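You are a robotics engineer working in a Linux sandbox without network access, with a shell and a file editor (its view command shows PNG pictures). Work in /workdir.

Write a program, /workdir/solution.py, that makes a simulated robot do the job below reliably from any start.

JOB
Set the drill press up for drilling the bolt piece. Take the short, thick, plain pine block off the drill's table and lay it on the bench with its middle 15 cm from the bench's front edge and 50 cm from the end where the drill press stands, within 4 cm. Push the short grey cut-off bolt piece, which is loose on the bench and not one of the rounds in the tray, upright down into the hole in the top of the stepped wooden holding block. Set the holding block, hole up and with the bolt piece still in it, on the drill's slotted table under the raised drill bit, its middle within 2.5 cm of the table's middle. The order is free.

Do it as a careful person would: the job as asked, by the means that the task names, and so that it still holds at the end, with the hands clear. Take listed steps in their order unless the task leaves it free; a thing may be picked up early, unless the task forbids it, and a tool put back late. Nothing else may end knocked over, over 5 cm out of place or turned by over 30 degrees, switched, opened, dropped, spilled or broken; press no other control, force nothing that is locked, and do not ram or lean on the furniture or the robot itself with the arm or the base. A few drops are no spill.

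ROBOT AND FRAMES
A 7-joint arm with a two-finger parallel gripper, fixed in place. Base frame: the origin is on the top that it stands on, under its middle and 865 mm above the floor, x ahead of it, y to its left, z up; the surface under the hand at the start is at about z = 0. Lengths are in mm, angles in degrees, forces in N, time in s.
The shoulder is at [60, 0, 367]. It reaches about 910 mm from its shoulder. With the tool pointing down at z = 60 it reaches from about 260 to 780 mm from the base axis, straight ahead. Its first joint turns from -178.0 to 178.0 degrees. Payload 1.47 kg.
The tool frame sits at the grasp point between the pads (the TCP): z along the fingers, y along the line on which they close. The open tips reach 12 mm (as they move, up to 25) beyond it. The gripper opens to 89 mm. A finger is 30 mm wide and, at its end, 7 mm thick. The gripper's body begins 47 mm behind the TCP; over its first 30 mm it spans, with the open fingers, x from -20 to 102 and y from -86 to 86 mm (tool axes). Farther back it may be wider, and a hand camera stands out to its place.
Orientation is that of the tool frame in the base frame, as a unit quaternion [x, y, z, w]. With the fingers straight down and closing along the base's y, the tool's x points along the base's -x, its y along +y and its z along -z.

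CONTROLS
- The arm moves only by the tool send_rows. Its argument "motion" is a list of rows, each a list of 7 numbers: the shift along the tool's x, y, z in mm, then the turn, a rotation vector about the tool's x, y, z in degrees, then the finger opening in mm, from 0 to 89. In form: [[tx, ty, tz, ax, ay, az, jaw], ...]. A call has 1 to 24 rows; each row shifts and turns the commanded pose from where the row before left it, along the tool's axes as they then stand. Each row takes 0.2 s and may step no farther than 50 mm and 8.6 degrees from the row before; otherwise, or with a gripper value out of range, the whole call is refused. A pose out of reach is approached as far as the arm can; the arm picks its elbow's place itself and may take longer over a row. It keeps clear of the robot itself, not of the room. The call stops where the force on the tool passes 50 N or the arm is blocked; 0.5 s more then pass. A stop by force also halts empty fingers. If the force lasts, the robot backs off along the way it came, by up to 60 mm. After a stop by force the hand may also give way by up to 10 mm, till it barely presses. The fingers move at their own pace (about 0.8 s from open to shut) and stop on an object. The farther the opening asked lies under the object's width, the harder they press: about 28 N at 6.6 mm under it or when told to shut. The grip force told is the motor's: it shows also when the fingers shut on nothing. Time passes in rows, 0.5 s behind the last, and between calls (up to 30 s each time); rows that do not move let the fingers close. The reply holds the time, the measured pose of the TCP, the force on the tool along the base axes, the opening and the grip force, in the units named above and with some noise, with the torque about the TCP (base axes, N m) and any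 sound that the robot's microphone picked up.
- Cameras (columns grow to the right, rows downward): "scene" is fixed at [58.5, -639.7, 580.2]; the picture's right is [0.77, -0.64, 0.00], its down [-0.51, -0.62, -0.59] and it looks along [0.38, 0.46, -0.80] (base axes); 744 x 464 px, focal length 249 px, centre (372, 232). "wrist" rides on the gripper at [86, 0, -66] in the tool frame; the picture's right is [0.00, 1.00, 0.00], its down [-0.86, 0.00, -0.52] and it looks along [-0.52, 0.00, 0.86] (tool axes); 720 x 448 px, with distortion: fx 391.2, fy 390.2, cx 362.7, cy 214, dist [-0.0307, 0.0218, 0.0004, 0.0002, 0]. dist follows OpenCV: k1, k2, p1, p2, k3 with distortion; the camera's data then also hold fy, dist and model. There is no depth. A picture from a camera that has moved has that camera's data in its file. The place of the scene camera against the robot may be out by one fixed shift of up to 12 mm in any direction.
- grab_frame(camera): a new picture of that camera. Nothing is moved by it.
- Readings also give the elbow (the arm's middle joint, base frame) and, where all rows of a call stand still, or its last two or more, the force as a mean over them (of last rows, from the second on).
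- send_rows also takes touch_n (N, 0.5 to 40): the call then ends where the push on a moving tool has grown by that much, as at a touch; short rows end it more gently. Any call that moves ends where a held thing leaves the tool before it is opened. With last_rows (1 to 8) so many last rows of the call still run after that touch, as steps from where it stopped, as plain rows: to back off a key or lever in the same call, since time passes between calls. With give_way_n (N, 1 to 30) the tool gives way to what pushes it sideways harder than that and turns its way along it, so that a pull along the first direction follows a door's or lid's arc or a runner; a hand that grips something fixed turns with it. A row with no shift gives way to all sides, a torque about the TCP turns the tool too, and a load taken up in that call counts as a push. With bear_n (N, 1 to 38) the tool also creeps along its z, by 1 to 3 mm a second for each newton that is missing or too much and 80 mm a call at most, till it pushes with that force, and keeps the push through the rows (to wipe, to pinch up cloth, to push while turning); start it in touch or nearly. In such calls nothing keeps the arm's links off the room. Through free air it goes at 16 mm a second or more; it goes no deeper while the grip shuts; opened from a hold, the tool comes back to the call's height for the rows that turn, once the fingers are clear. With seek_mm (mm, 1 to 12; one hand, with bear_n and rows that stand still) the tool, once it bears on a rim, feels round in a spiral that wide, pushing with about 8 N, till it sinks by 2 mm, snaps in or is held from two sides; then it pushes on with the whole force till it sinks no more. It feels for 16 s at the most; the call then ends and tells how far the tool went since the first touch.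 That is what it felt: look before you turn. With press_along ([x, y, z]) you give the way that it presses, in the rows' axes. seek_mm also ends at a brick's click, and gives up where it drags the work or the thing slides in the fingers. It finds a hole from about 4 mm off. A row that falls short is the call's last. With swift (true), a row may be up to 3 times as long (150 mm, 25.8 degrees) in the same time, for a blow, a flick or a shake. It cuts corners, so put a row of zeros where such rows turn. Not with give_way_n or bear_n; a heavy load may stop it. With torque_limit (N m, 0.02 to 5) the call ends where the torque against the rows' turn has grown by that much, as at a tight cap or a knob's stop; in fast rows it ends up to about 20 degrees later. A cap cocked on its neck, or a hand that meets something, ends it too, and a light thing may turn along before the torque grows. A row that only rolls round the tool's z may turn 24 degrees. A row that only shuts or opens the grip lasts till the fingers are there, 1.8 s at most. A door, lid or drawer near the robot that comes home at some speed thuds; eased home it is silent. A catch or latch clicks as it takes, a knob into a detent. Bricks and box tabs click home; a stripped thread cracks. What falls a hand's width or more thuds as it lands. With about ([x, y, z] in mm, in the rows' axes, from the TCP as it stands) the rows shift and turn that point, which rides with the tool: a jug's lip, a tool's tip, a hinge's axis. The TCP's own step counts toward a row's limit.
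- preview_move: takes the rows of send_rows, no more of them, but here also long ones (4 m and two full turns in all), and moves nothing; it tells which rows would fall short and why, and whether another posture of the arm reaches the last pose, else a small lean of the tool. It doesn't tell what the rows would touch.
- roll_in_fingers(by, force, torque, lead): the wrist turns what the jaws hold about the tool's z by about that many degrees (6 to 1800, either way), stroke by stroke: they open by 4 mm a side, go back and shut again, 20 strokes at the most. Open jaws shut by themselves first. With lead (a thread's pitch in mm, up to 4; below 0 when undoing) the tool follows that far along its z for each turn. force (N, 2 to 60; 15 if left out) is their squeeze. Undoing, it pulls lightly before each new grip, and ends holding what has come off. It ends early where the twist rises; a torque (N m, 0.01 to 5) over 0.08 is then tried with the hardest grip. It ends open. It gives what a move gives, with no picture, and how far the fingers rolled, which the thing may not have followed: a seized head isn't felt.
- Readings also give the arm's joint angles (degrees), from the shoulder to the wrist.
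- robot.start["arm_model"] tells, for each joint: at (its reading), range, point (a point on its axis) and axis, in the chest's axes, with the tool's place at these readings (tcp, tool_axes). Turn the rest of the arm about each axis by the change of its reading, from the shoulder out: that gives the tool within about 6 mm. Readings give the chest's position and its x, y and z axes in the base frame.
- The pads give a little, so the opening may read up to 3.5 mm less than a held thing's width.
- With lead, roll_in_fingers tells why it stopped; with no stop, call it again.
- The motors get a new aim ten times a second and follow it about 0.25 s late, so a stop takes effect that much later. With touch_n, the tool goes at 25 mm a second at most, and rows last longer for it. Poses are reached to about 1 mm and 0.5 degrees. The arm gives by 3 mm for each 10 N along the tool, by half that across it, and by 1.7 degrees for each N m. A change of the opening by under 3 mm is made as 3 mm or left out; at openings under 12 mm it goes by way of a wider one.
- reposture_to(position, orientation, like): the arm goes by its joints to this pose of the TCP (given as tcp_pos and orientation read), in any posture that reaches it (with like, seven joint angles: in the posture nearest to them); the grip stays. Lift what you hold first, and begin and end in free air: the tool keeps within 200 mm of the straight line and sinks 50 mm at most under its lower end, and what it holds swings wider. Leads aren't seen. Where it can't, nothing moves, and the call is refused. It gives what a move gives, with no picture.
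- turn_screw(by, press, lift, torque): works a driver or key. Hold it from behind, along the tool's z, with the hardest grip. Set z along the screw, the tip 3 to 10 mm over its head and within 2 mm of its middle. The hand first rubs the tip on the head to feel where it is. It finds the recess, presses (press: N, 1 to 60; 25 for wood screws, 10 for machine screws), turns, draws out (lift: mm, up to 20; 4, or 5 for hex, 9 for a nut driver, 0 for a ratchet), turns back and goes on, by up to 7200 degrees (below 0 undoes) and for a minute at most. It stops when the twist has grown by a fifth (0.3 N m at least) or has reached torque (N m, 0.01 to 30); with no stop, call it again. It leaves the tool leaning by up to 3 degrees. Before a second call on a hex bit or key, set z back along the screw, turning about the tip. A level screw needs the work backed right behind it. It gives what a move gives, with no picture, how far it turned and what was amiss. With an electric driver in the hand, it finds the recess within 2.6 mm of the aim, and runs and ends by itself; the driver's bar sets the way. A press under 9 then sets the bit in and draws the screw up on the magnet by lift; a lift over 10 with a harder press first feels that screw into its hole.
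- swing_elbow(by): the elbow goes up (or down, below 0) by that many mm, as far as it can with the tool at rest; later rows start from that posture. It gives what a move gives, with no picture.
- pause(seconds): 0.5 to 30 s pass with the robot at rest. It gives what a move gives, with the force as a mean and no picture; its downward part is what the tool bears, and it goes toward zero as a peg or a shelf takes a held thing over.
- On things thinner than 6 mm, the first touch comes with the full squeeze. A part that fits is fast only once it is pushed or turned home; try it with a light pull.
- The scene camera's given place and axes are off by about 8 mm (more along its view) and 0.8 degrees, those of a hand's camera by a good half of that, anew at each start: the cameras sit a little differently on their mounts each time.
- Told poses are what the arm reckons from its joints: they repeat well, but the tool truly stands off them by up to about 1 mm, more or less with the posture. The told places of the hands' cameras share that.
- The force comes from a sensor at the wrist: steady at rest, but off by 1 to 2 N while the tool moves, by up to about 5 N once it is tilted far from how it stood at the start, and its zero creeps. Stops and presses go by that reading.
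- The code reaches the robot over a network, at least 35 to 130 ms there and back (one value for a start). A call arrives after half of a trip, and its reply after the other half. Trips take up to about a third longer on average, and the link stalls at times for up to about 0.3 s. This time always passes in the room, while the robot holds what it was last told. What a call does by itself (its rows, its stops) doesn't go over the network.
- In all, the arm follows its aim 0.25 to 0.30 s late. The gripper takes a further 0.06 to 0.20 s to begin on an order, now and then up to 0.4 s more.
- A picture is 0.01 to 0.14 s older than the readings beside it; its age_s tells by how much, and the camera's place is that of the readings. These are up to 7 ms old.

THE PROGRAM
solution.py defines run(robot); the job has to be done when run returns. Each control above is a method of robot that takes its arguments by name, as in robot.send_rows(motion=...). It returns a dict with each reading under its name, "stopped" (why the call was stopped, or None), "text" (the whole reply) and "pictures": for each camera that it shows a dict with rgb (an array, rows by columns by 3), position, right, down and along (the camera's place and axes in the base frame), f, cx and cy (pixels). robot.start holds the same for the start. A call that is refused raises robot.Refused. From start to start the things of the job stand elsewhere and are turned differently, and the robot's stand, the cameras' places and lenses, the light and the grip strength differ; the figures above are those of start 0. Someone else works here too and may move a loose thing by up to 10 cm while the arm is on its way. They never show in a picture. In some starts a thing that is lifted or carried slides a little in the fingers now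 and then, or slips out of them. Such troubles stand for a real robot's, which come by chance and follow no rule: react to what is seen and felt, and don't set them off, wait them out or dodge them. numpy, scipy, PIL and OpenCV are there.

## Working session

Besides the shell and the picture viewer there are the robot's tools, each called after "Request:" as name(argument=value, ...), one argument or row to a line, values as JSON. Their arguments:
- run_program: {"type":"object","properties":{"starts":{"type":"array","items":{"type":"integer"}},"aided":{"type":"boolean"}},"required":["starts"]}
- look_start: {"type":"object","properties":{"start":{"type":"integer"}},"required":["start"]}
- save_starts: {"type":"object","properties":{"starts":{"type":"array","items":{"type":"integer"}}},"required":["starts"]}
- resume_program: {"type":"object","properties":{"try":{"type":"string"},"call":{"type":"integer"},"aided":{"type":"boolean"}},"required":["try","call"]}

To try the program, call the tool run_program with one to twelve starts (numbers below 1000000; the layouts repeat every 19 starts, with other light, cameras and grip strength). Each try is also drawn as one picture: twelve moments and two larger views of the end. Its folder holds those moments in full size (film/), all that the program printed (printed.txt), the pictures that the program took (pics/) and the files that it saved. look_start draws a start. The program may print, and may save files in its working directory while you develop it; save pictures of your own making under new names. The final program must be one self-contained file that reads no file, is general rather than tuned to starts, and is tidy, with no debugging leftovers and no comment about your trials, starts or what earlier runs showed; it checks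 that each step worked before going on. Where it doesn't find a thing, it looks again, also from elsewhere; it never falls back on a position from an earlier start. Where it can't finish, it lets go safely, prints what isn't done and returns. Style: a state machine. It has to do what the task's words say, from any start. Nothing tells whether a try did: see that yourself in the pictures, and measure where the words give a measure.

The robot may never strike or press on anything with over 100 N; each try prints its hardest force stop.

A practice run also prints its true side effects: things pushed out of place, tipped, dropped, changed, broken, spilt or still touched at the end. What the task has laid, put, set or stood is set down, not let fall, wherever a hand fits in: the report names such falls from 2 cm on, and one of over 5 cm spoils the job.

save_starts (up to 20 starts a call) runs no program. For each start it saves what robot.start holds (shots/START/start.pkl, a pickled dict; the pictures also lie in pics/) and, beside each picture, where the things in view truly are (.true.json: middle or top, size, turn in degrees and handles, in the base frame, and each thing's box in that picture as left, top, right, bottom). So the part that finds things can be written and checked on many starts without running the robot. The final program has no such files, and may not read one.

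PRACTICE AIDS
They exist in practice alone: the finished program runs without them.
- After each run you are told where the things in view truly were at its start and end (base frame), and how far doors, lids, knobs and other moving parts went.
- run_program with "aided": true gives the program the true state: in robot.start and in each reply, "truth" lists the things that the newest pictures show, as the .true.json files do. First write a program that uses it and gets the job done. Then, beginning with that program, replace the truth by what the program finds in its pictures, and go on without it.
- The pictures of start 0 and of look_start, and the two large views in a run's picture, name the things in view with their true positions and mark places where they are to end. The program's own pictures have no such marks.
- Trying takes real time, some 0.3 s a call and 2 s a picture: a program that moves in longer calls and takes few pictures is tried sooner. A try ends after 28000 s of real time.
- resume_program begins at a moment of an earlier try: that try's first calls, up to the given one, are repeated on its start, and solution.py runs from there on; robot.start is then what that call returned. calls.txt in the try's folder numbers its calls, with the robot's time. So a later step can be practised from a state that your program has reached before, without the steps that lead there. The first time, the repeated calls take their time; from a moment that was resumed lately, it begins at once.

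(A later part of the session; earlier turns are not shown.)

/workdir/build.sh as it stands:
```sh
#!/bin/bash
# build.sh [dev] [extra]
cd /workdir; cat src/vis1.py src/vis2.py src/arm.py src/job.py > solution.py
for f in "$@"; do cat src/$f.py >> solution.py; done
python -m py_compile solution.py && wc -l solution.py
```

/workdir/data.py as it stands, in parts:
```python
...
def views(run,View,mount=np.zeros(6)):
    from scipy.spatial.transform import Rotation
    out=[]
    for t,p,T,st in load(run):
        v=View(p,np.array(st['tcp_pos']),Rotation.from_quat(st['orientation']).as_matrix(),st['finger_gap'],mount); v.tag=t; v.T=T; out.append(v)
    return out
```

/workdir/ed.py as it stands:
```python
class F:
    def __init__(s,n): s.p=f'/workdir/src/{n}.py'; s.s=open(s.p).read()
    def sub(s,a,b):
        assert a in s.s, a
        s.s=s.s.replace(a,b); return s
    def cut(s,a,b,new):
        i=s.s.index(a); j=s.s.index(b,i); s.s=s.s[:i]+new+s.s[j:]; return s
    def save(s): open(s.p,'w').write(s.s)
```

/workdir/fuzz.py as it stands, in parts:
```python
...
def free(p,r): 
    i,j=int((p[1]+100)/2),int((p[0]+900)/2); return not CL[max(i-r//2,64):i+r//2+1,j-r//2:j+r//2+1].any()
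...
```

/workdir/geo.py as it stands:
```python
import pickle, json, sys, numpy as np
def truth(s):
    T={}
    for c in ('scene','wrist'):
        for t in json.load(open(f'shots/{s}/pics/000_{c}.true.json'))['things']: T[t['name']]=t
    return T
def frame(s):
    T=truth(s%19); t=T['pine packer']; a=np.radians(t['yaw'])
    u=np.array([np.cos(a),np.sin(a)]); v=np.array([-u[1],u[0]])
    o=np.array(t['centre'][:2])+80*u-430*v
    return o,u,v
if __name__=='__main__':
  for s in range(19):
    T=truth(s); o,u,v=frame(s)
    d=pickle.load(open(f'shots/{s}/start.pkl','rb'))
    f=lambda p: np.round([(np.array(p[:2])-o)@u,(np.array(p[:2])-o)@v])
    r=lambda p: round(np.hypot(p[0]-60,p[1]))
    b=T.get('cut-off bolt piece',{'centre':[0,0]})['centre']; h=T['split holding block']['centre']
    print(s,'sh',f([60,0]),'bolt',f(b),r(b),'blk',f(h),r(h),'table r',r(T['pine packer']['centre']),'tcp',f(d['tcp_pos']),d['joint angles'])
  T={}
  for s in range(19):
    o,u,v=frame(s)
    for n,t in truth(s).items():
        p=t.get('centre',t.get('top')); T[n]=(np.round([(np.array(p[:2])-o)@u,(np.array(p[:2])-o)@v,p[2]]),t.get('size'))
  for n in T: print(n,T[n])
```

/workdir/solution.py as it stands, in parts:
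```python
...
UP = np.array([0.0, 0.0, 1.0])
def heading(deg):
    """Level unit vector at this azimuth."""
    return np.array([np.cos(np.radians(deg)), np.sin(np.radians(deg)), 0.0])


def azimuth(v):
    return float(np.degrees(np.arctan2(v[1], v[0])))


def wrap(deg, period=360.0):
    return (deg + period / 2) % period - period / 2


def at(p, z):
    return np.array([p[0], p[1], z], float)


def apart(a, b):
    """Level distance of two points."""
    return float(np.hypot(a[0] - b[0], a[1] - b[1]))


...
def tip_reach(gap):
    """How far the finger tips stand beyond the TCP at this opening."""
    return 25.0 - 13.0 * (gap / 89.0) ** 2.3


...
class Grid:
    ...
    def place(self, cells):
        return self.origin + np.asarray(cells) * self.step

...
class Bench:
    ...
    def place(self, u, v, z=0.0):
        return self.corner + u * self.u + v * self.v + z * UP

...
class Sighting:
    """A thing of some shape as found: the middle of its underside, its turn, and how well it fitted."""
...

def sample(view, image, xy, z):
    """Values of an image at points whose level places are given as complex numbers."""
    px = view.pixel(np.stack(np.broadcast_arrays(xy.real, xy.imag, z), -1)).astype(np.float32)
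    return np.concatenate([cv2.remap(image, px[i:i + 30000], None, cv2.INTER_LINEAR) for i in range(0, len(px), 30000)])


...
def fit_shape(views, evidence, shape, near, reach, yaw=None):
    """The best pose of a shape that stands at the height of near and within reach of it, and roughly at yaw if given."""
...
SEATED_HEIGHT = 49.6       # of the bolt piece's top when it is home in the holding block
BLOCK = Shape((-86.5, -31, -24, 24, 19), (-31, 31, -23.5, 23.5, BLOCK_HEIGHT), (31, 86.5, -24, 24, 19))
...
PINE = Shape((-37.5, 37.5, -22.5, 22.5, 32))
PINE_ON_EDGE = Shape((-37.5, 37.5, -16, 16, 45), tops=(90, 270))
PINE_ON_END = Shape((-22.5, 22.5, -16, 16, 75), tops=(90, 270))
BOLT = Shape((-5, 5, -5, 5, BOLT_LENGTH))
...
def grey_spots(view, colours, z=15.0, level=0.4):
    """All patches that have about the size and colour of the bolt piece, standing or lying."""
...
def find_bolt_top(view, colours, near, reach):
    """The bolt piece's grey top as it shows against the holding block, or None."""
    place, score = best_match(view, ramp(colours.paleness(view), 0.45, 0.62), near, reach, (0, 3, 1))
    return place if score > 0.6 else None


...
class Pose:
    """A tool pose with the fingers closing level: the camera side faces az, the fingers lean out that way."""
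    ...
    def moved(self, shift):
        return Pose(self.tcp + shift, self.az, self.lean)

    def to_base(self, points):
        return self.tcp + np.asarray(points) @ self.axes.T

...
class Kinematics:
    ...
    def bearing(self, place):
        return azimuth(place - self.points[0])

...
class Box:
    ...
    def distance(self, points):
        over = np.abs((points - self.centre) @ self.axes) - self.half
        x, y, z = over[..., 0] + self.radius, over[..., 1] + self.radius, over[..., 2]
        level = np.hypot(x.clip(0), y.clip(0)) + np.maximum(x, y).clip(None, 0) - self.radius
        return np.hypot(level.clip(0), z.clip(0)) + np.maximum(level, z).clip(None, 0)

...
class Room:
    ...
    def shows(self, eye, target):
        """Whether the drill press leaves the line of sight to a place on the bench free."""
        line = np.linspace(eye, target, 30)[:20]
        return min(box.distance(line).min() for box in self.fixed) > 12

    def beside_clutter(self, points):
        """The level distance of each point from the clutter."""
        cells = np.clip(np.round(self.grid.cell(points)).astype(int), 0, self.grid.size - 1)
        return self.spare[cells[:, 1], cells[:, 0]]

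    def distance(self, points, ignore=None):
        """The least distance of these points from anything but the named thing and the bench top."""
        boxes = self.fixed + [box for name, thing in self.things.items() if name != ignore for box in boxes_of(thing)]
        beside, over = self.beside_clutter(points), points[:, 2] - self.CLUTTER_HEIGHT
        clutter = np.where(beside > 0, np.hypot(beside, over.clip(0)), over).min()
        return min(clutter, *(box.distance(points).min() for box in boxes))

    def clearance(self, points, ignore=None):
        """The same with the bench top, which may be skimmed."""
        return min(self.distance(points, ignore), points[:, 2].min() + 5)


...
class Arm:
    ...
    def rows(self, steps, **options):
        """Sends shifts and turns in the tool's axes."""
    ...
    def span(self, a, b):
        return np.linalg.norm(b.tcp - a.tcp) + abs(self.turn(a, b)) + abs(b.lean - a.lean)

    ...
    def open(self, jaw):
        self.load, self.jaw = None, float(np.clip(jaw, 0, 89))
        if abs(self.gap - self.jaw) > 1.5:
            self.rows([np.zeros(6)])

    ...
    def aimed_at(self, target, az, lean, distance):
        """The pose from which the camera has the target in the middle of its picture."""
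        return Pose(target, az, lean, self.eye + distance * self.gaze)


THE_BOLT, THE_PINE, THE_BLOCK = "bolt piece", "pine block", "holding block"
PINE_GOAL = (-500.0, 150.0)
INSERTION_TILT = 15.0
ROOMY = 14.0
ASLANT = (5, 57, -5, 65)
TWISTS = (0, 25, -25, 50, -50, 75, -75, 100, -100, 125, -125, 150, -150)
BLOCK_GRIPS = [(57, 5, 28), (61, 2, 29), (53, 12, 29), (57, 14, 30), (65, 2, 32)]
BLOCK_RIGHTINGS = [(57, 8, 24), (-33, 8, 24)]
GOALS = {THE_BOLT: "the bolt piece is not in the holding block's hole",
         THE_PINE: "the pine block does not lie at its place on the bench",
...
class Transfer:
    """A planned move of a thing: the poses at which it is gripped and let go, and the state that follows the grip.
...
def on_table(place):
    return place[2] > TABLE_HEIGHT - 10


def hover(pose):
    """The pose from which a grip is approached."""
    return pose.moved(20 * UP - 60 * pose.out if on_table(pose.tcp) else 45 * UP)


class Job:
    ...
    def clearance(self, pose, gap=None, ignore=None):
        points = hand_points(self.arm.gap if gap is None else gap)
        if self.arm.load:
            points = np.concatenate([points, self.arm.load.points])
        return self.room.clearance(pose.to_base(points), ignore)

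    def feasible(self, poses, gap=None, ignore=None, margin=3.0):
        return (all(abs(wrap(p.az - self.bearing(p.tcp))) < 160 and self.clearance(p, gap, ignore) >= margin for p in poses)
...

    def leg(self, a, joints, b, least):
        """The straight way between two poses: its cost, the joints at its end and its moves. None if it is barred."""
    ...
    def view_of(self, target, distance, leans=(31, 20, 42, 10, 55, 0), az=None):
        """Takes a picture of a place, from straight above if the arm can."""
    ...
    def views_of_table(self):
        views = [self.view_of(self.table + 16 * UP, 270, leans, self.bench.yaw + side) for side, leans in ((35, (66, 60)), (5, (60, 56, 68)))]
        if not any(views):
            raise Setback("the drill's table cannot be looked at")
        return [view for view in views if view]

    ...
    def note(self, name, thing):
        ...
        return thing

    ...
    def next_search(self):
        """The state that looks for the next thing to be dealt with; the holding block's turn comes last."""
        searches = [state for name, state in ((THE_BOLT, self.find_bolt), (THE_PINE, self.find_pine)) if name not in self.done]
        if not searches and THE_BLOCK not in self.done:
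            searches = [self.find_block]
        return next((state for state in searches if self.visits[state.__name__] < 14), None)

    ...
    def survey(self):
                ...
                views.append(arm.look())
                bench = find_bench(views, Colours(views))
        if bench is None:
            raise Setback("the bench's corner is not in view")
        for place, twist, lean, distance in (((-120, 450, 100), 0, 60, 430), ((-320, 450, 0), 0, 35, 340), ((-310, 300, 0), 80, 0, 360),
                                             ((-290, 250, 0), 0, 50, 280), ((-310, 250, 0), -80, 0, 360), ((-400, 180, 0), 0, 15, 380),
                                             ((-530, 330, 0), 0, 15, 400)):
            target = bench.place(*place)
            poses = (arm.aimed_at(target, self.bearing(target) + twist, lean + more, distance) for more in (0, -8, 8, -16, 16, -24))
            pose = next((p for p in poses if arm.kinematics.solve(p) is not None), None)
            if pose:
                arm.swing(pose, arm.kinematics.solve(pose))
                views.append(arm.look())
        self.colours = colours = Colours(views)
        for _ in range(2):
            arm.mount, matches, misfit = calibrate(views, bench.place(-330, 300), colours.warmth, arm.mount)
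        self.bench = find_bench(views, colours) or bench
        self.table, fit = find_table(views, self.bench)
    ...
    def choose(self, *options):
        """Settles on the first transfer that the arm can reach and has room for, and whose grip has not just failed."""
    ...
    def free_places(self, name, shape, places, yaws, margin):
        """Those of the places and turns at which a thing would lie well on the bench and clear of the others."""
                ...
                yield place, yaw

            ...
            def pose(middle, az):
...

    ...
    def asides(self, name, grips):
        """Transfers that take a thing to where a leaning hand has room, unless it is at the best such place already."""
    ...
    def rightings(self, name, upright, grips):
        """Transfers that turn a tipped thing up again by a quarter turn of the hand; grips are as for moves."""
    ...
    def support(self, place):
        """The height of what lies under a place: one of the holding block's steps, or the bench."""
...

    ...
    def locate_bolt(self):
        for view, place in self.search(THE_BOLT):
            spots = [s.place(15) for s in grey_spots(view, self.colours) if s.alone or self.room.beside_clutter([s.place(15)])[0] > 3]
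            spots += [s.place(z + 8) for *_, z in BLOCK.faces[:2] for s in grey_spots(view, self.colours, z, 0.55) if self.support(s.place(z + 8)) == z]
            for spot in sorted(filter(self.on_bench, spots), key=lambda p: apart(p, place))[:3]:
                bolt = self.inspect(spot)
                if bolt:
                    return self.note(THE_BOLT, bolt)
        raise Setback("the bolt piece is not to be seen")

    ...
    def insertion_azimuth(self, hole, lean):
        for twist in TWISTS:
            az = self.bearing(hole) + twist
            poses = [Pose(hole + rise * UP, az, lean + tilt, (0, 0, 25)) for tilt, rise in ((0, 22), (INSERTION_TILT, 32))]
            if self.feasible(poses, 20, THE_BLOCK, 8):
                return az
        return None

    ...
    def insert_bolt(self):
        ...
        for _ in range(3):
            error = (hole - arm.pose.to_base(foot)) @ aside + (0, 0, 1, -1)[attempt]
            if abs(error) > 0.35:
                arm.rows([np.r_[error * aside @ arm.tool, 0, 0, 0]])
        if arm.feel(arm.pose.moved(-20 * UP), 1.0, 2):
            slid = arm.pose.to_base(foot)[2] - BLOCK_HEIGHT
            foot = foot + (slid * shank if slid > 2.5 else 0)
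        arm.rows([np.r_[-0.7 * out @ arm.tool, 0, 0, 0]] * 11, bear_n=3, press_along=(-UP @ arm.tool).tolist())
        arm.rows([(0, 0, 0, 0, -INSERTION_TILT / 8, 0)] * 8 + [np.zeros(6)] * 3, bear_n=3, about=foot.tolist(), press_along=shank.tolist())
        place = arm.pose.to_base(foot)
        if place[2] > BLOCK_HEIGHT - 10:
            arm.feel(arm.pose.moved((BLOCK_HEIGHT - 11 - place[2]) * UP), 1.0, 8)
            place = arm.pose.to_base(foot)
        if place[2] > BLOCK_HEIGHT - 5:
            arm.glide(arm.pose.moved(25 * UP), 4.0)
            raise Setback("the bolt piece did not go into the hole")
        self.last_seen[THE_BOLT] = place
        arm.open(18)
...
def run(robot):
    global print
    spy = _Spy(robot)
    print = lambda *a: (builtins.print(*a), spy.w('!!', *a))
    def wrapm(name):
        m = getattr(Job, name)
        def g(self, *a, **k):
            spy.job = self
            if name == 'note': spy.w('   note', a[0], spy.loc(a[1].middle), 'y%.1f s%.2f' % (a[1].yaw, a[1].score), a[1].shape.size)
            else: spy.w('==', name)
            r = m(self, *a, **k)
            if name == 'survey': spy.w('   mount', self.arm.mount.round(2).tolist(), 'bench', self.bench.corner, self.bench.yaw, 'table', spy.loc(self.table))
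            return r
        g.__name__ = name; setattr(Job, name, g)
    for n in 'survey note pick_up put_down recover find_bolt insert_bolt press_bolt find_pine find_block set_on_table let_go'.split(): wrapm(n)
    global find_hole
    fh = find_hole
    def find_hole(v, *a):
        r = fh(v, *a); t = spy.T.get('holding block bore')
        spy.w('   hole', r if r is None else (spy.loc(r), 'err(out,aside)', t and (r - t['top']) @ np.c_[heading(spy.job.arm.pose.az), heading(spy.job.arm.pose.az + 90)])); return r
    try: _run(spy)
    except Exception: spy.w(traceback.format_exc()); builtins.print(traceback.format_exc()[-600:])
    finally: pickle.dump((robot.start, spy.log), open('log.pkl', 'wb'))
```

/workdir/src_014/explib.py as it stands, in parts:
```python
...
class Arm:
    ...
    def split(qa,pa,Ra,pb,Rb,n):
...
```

```bash
cd /workdir && python - <<'E'
from ed import F
import re
f=F('job'); L=f.s.split('\n')
def R(n,text,m=None):
    ind=re.match(' *',L[n-1]).group()
    L[n-1]='\n'.join(ind+t if t else '' for t in text.split('\n'))
    for k in range(n,m or n): L[k]=None
R(72,'''return (all(abs(wrap(p.az - self.bearing(p.tcp))) < 160 for p in poses)
        and all(self.clearance(p, gap, ignore) >= margin for p in poses)''')
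R(104,'''aside = heading(azimuth(goal.tcp - start.tcp) + 90)
poses += [half.moved(20 * UP + reach * aside) for reach in (-150, -80, 80, 150)]''')
R(116,'''guess = cost + arm.span(pose, goal)
heapq.heappush(queue, (guess, next(order), cost, None, pose, leg[1], moves + leg[2]))''')
R(136,'''options = sorted(itertools.product(leans, TWISTS[:9]), key=lambda c: 10 * leans.index(c[0]) + abs(c[1]))
for lean, twist in options:''')
R(138,'''in_sight = on_table(target) or self.room.shows(pose.to_base(self.arm.eye), target)
if in_sight and self.feasible([pose], 89, margin=20):''')
R(146,'''views = [self.view_of(self.table + 16 * UP, 270, leans, self.bench.yaw + side)
         for side, leans in ((35, (66, 60)), (5, (60, 56, 68)))]''')
R(175,'''searches = [state for name, state in ((THE_BOLT, self.find_bolt), (THE_PINE, self.find_pine))
            if name not in self.done]''')
R(195,'for place, twist, lean, distance in SURVEY_VIEWS:',197)
R(199,'''poses = (arm.aimed_at(target, self.bearing(target) + twist, lean + more, distance)
         for more in (0, -8, 8, -16, 16, -24))''')
R(212,'block = best(fit_shape([view], colours.deal, BLOCK, self.bench.place(-330, 300), 330) for view in views[-6:])')
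R(218,'''most_seen = max(places, key=lambda p: sum(apart(p, q) < 6 for q in places))
self.note(THE_BOLT, Sighting(BOLT, at(most_seen, 0), 0))''')
R(245,'return best(fit_shape(views, evidence, shape, near, reach) for shape in (PINE, PINE_ON_EDGE, PINE_ON_END))')
R(267,'''wood = self.colours.pine if name == THE_PINE else self.colours.deal
evidence = self.colours.bright if on_table(thing.middle) else wood''')
R(297,'"""Places and their bearings, free for a shape so turned from the bearing; first roomy ones at this reach."""')
R(302,'''free = [p for p in places if any(self.free_places(name, shape, [p], [self.bearing(p) + turn], 25))]
return [(p, self.bearing(p)) for p in free[:40]]''')
R(305,'''"""Transfers to any of the goals (place, turn).

A grip is given by the hand's lean, how far the finger tips stop short of the thing's middle, and their height.
"""''')
R(307,'''outward = self.bearing(thing.middle) - thing.yaw
turns = sorted((0, 180, 90, 270), key=lambda t: (t % 180, abs(wrap(t - outward))))''')
R(317,'''for (place, yaw), end in itertools.product(goals, ends):
    yield Transfer(name, width, grip, pose(place, yaw + end), then, skew)''')
R(337,'''tips = thing.middle + back * topward + height * UP
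grip = Pose(tips, azimuth(-lean * topward), lean, (0, 0, tip_reach(width)))''')
R(340,'''for place, az in goals:
    yield Transfer(name, width, grip, Pose(place, az, lean - 90 * np.sign(lean), sole), self.put_down)''')
R(402,'''if self.transfer.setbacks < 4:
    return self.transfer.then
return self.put_back if self.transfer.setbacks < 6 else None''')
R(431,'''leans = [lean for lean in ASLANT if abs(lean - self.arm.pose.lean) > 20]
aslant = (standing or lying) and self.view_of(place, 190, leans)''')
R(443,'''spots = [s.place(15) for s in grey_spots(view, self.colours)
         if s.alone or self.room.beside_clutter([s.place(15)])[0] > 3]''')
R(444,'''spots += [s.place(z + 8) for *_, z in BLOCK.faces[:2] for s in grey_spots(view, self.colours, z, 0.55)
          if self.support(s.place(z + 8)) == z]''')
R(461,'return self.choose(self.rightings(THE_BOLT, BOLT, BOLT_RIGHTINGS), self.asides(THE_BOLT, grips))')
R(466,'''poses = [Pose(hole + rise * UP, az, lean + tilt, (0, 0, 25))
         for tilt, rise in ((0, 22), (INSERTION_TILT, 32))]''')
R(477,'''tips = bolt.middle + (16 - abs(lean) / 15) * UP
grip = Pose(tips, self.bearing(bolt.middle) + twist, lean, (-lean / 3.2, 0, 25))''')
R(478,'''in_sight = self.room.shows(hover(grip).to_base(self.arm.eye), bolt.middle)
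if in_sight and self.clearance(grip, 32, THE_BOLT) > 7:''')
R(505,'''arm.rows([(0, 0, 0, 0, -INSERTION_TILT / 8, 0)] * 8 + [np.zeros(6)] * 3,
         bear_n=3, about=foot.tolist(), press_along=shank.tolist())''')
R(522,'''azimuths = [arm.pose.az] + [self.bearing(top) + twist for twist in TWISTS]
for az, lean in itertools.product(azimuths, (0, 10, 20, 30)):''')
R(541,'''seat = block.middle + (SEATED_HEIGHT - 1) * UP
tops = [find_bolt_top(view, self.colours, seat, 10) for view in views if block.shape is BLOCK]''')
R(559,'grips = [(lean, back, height + 2) for lean, back in TABLE_GRIPS]')
f.s='\n'.join(l for l in L if l is not None)
f.sub('''ROOMY = 14.0
''','''ROOMY = 14.0               # the clearance from which the arm may move briskly
''')
f.sub('''PINE_GOAL = (-500.0, 150.0)
''','''PINE_GOAL = (-500, 150)    # in the bench's frame
''')
f.sub('''BLOCK_RIGHTINGS = [(57, 8, 24), (-33, 8, 24)]
''','''TABLE_GRIPS = [(57, 6), (62, 2), (57, 14), (66, 6), (62, 18), (70, 10), (70, 22), (75, 24)]
BLOCK_RIGHTINGS = [(57, 8, 24), (-33, 8, 24)]
BOLT_RIGHTINGS = [(58, -1.5, 13.7), (54, -1.5, 13.1)]
# The place looked at in the bench's frame, the hand's twist and lean, and the camera's distance.
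SURVEY_VIEWS = (((-120, 450, 100), 0, 60, 430), ((-320, 450, 0), 0, 35, 340), ((-310, 300, 0), 80, 0, 360),
                ((-290, 250, 0), 0, 50, 280), ((-310, 250, 0), -80, 0, 360), ((-400, 180, 0), 0, 15, 380),
                ((-530, 330, 0), 0, 15, 400))
''')
f.sub("best(fit_shape","best_of(fit_shape")
f.sub("block = best_of(fit_shape([view], colours.deal, BLOCK, self.bench.place(-330, 300), 330) for view in views[-6:])","block = best_of(fit_shape([v], colours.deal, BLOCK, self.bench.place(-330, 300), 330) for v in views[-6:])")
f.sub("best_of(fit_shape(views, evidence, shape, near, reach) for shape in (PINE, PINE_ON_EDGE, PINE_ON_END))","best_of(fit_shape(views, evidence, s, near, reach) for s in (PINE, PINE_ON_EDGE, PINE_ON_END))")
f.save()
F('vis2').sub('''def sample(view''','''def best_of(sightings):
    return max(sightings, key=lambda sighting: sighting.score)


def sample(view''').save()
F('dev').sub("put_down recover","put_down put_back recover").save()
E
./build.sh && awk 'length>120{print FNR":"$0}' solution.py; python - <<'E'
import ast,collections
t=ast.parse(open('/workdir/solution.py').read()); use=collections.Counter()
for n in ast.walk(t):
    if isinstance(n,ast.Name) and isinstance(n.ctx,ast.Load): use[n.id]+=1
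    if isinstance(n,ast.Attribute) and isinstance(n.ctx,ast.Load): use[n.attr]+=1
for n in ast.walk(t):
    k=getattr(n,'name',None) if isinstance(n,(ast.FunctionDef,ast.ClassDef)) else n.id if isinstance(n,ast.Name) else n.attr if isinstance(n,ast.Attribute) else n.arg if isinstance(n,ast.arg) else None
    if k and not use[k] and k not in('_','__init__'): print('unused',k,n.lineno)
E
(python sim.py > o1.txt & python fuzz.py lying 5 10 > o2.txt; wait); grep -c OK o1.txt; grep -v "OK.*\[\]" o1.txt; cat o2.txt
```

```text
1422 solution.py
19
lying 10 of 10
```

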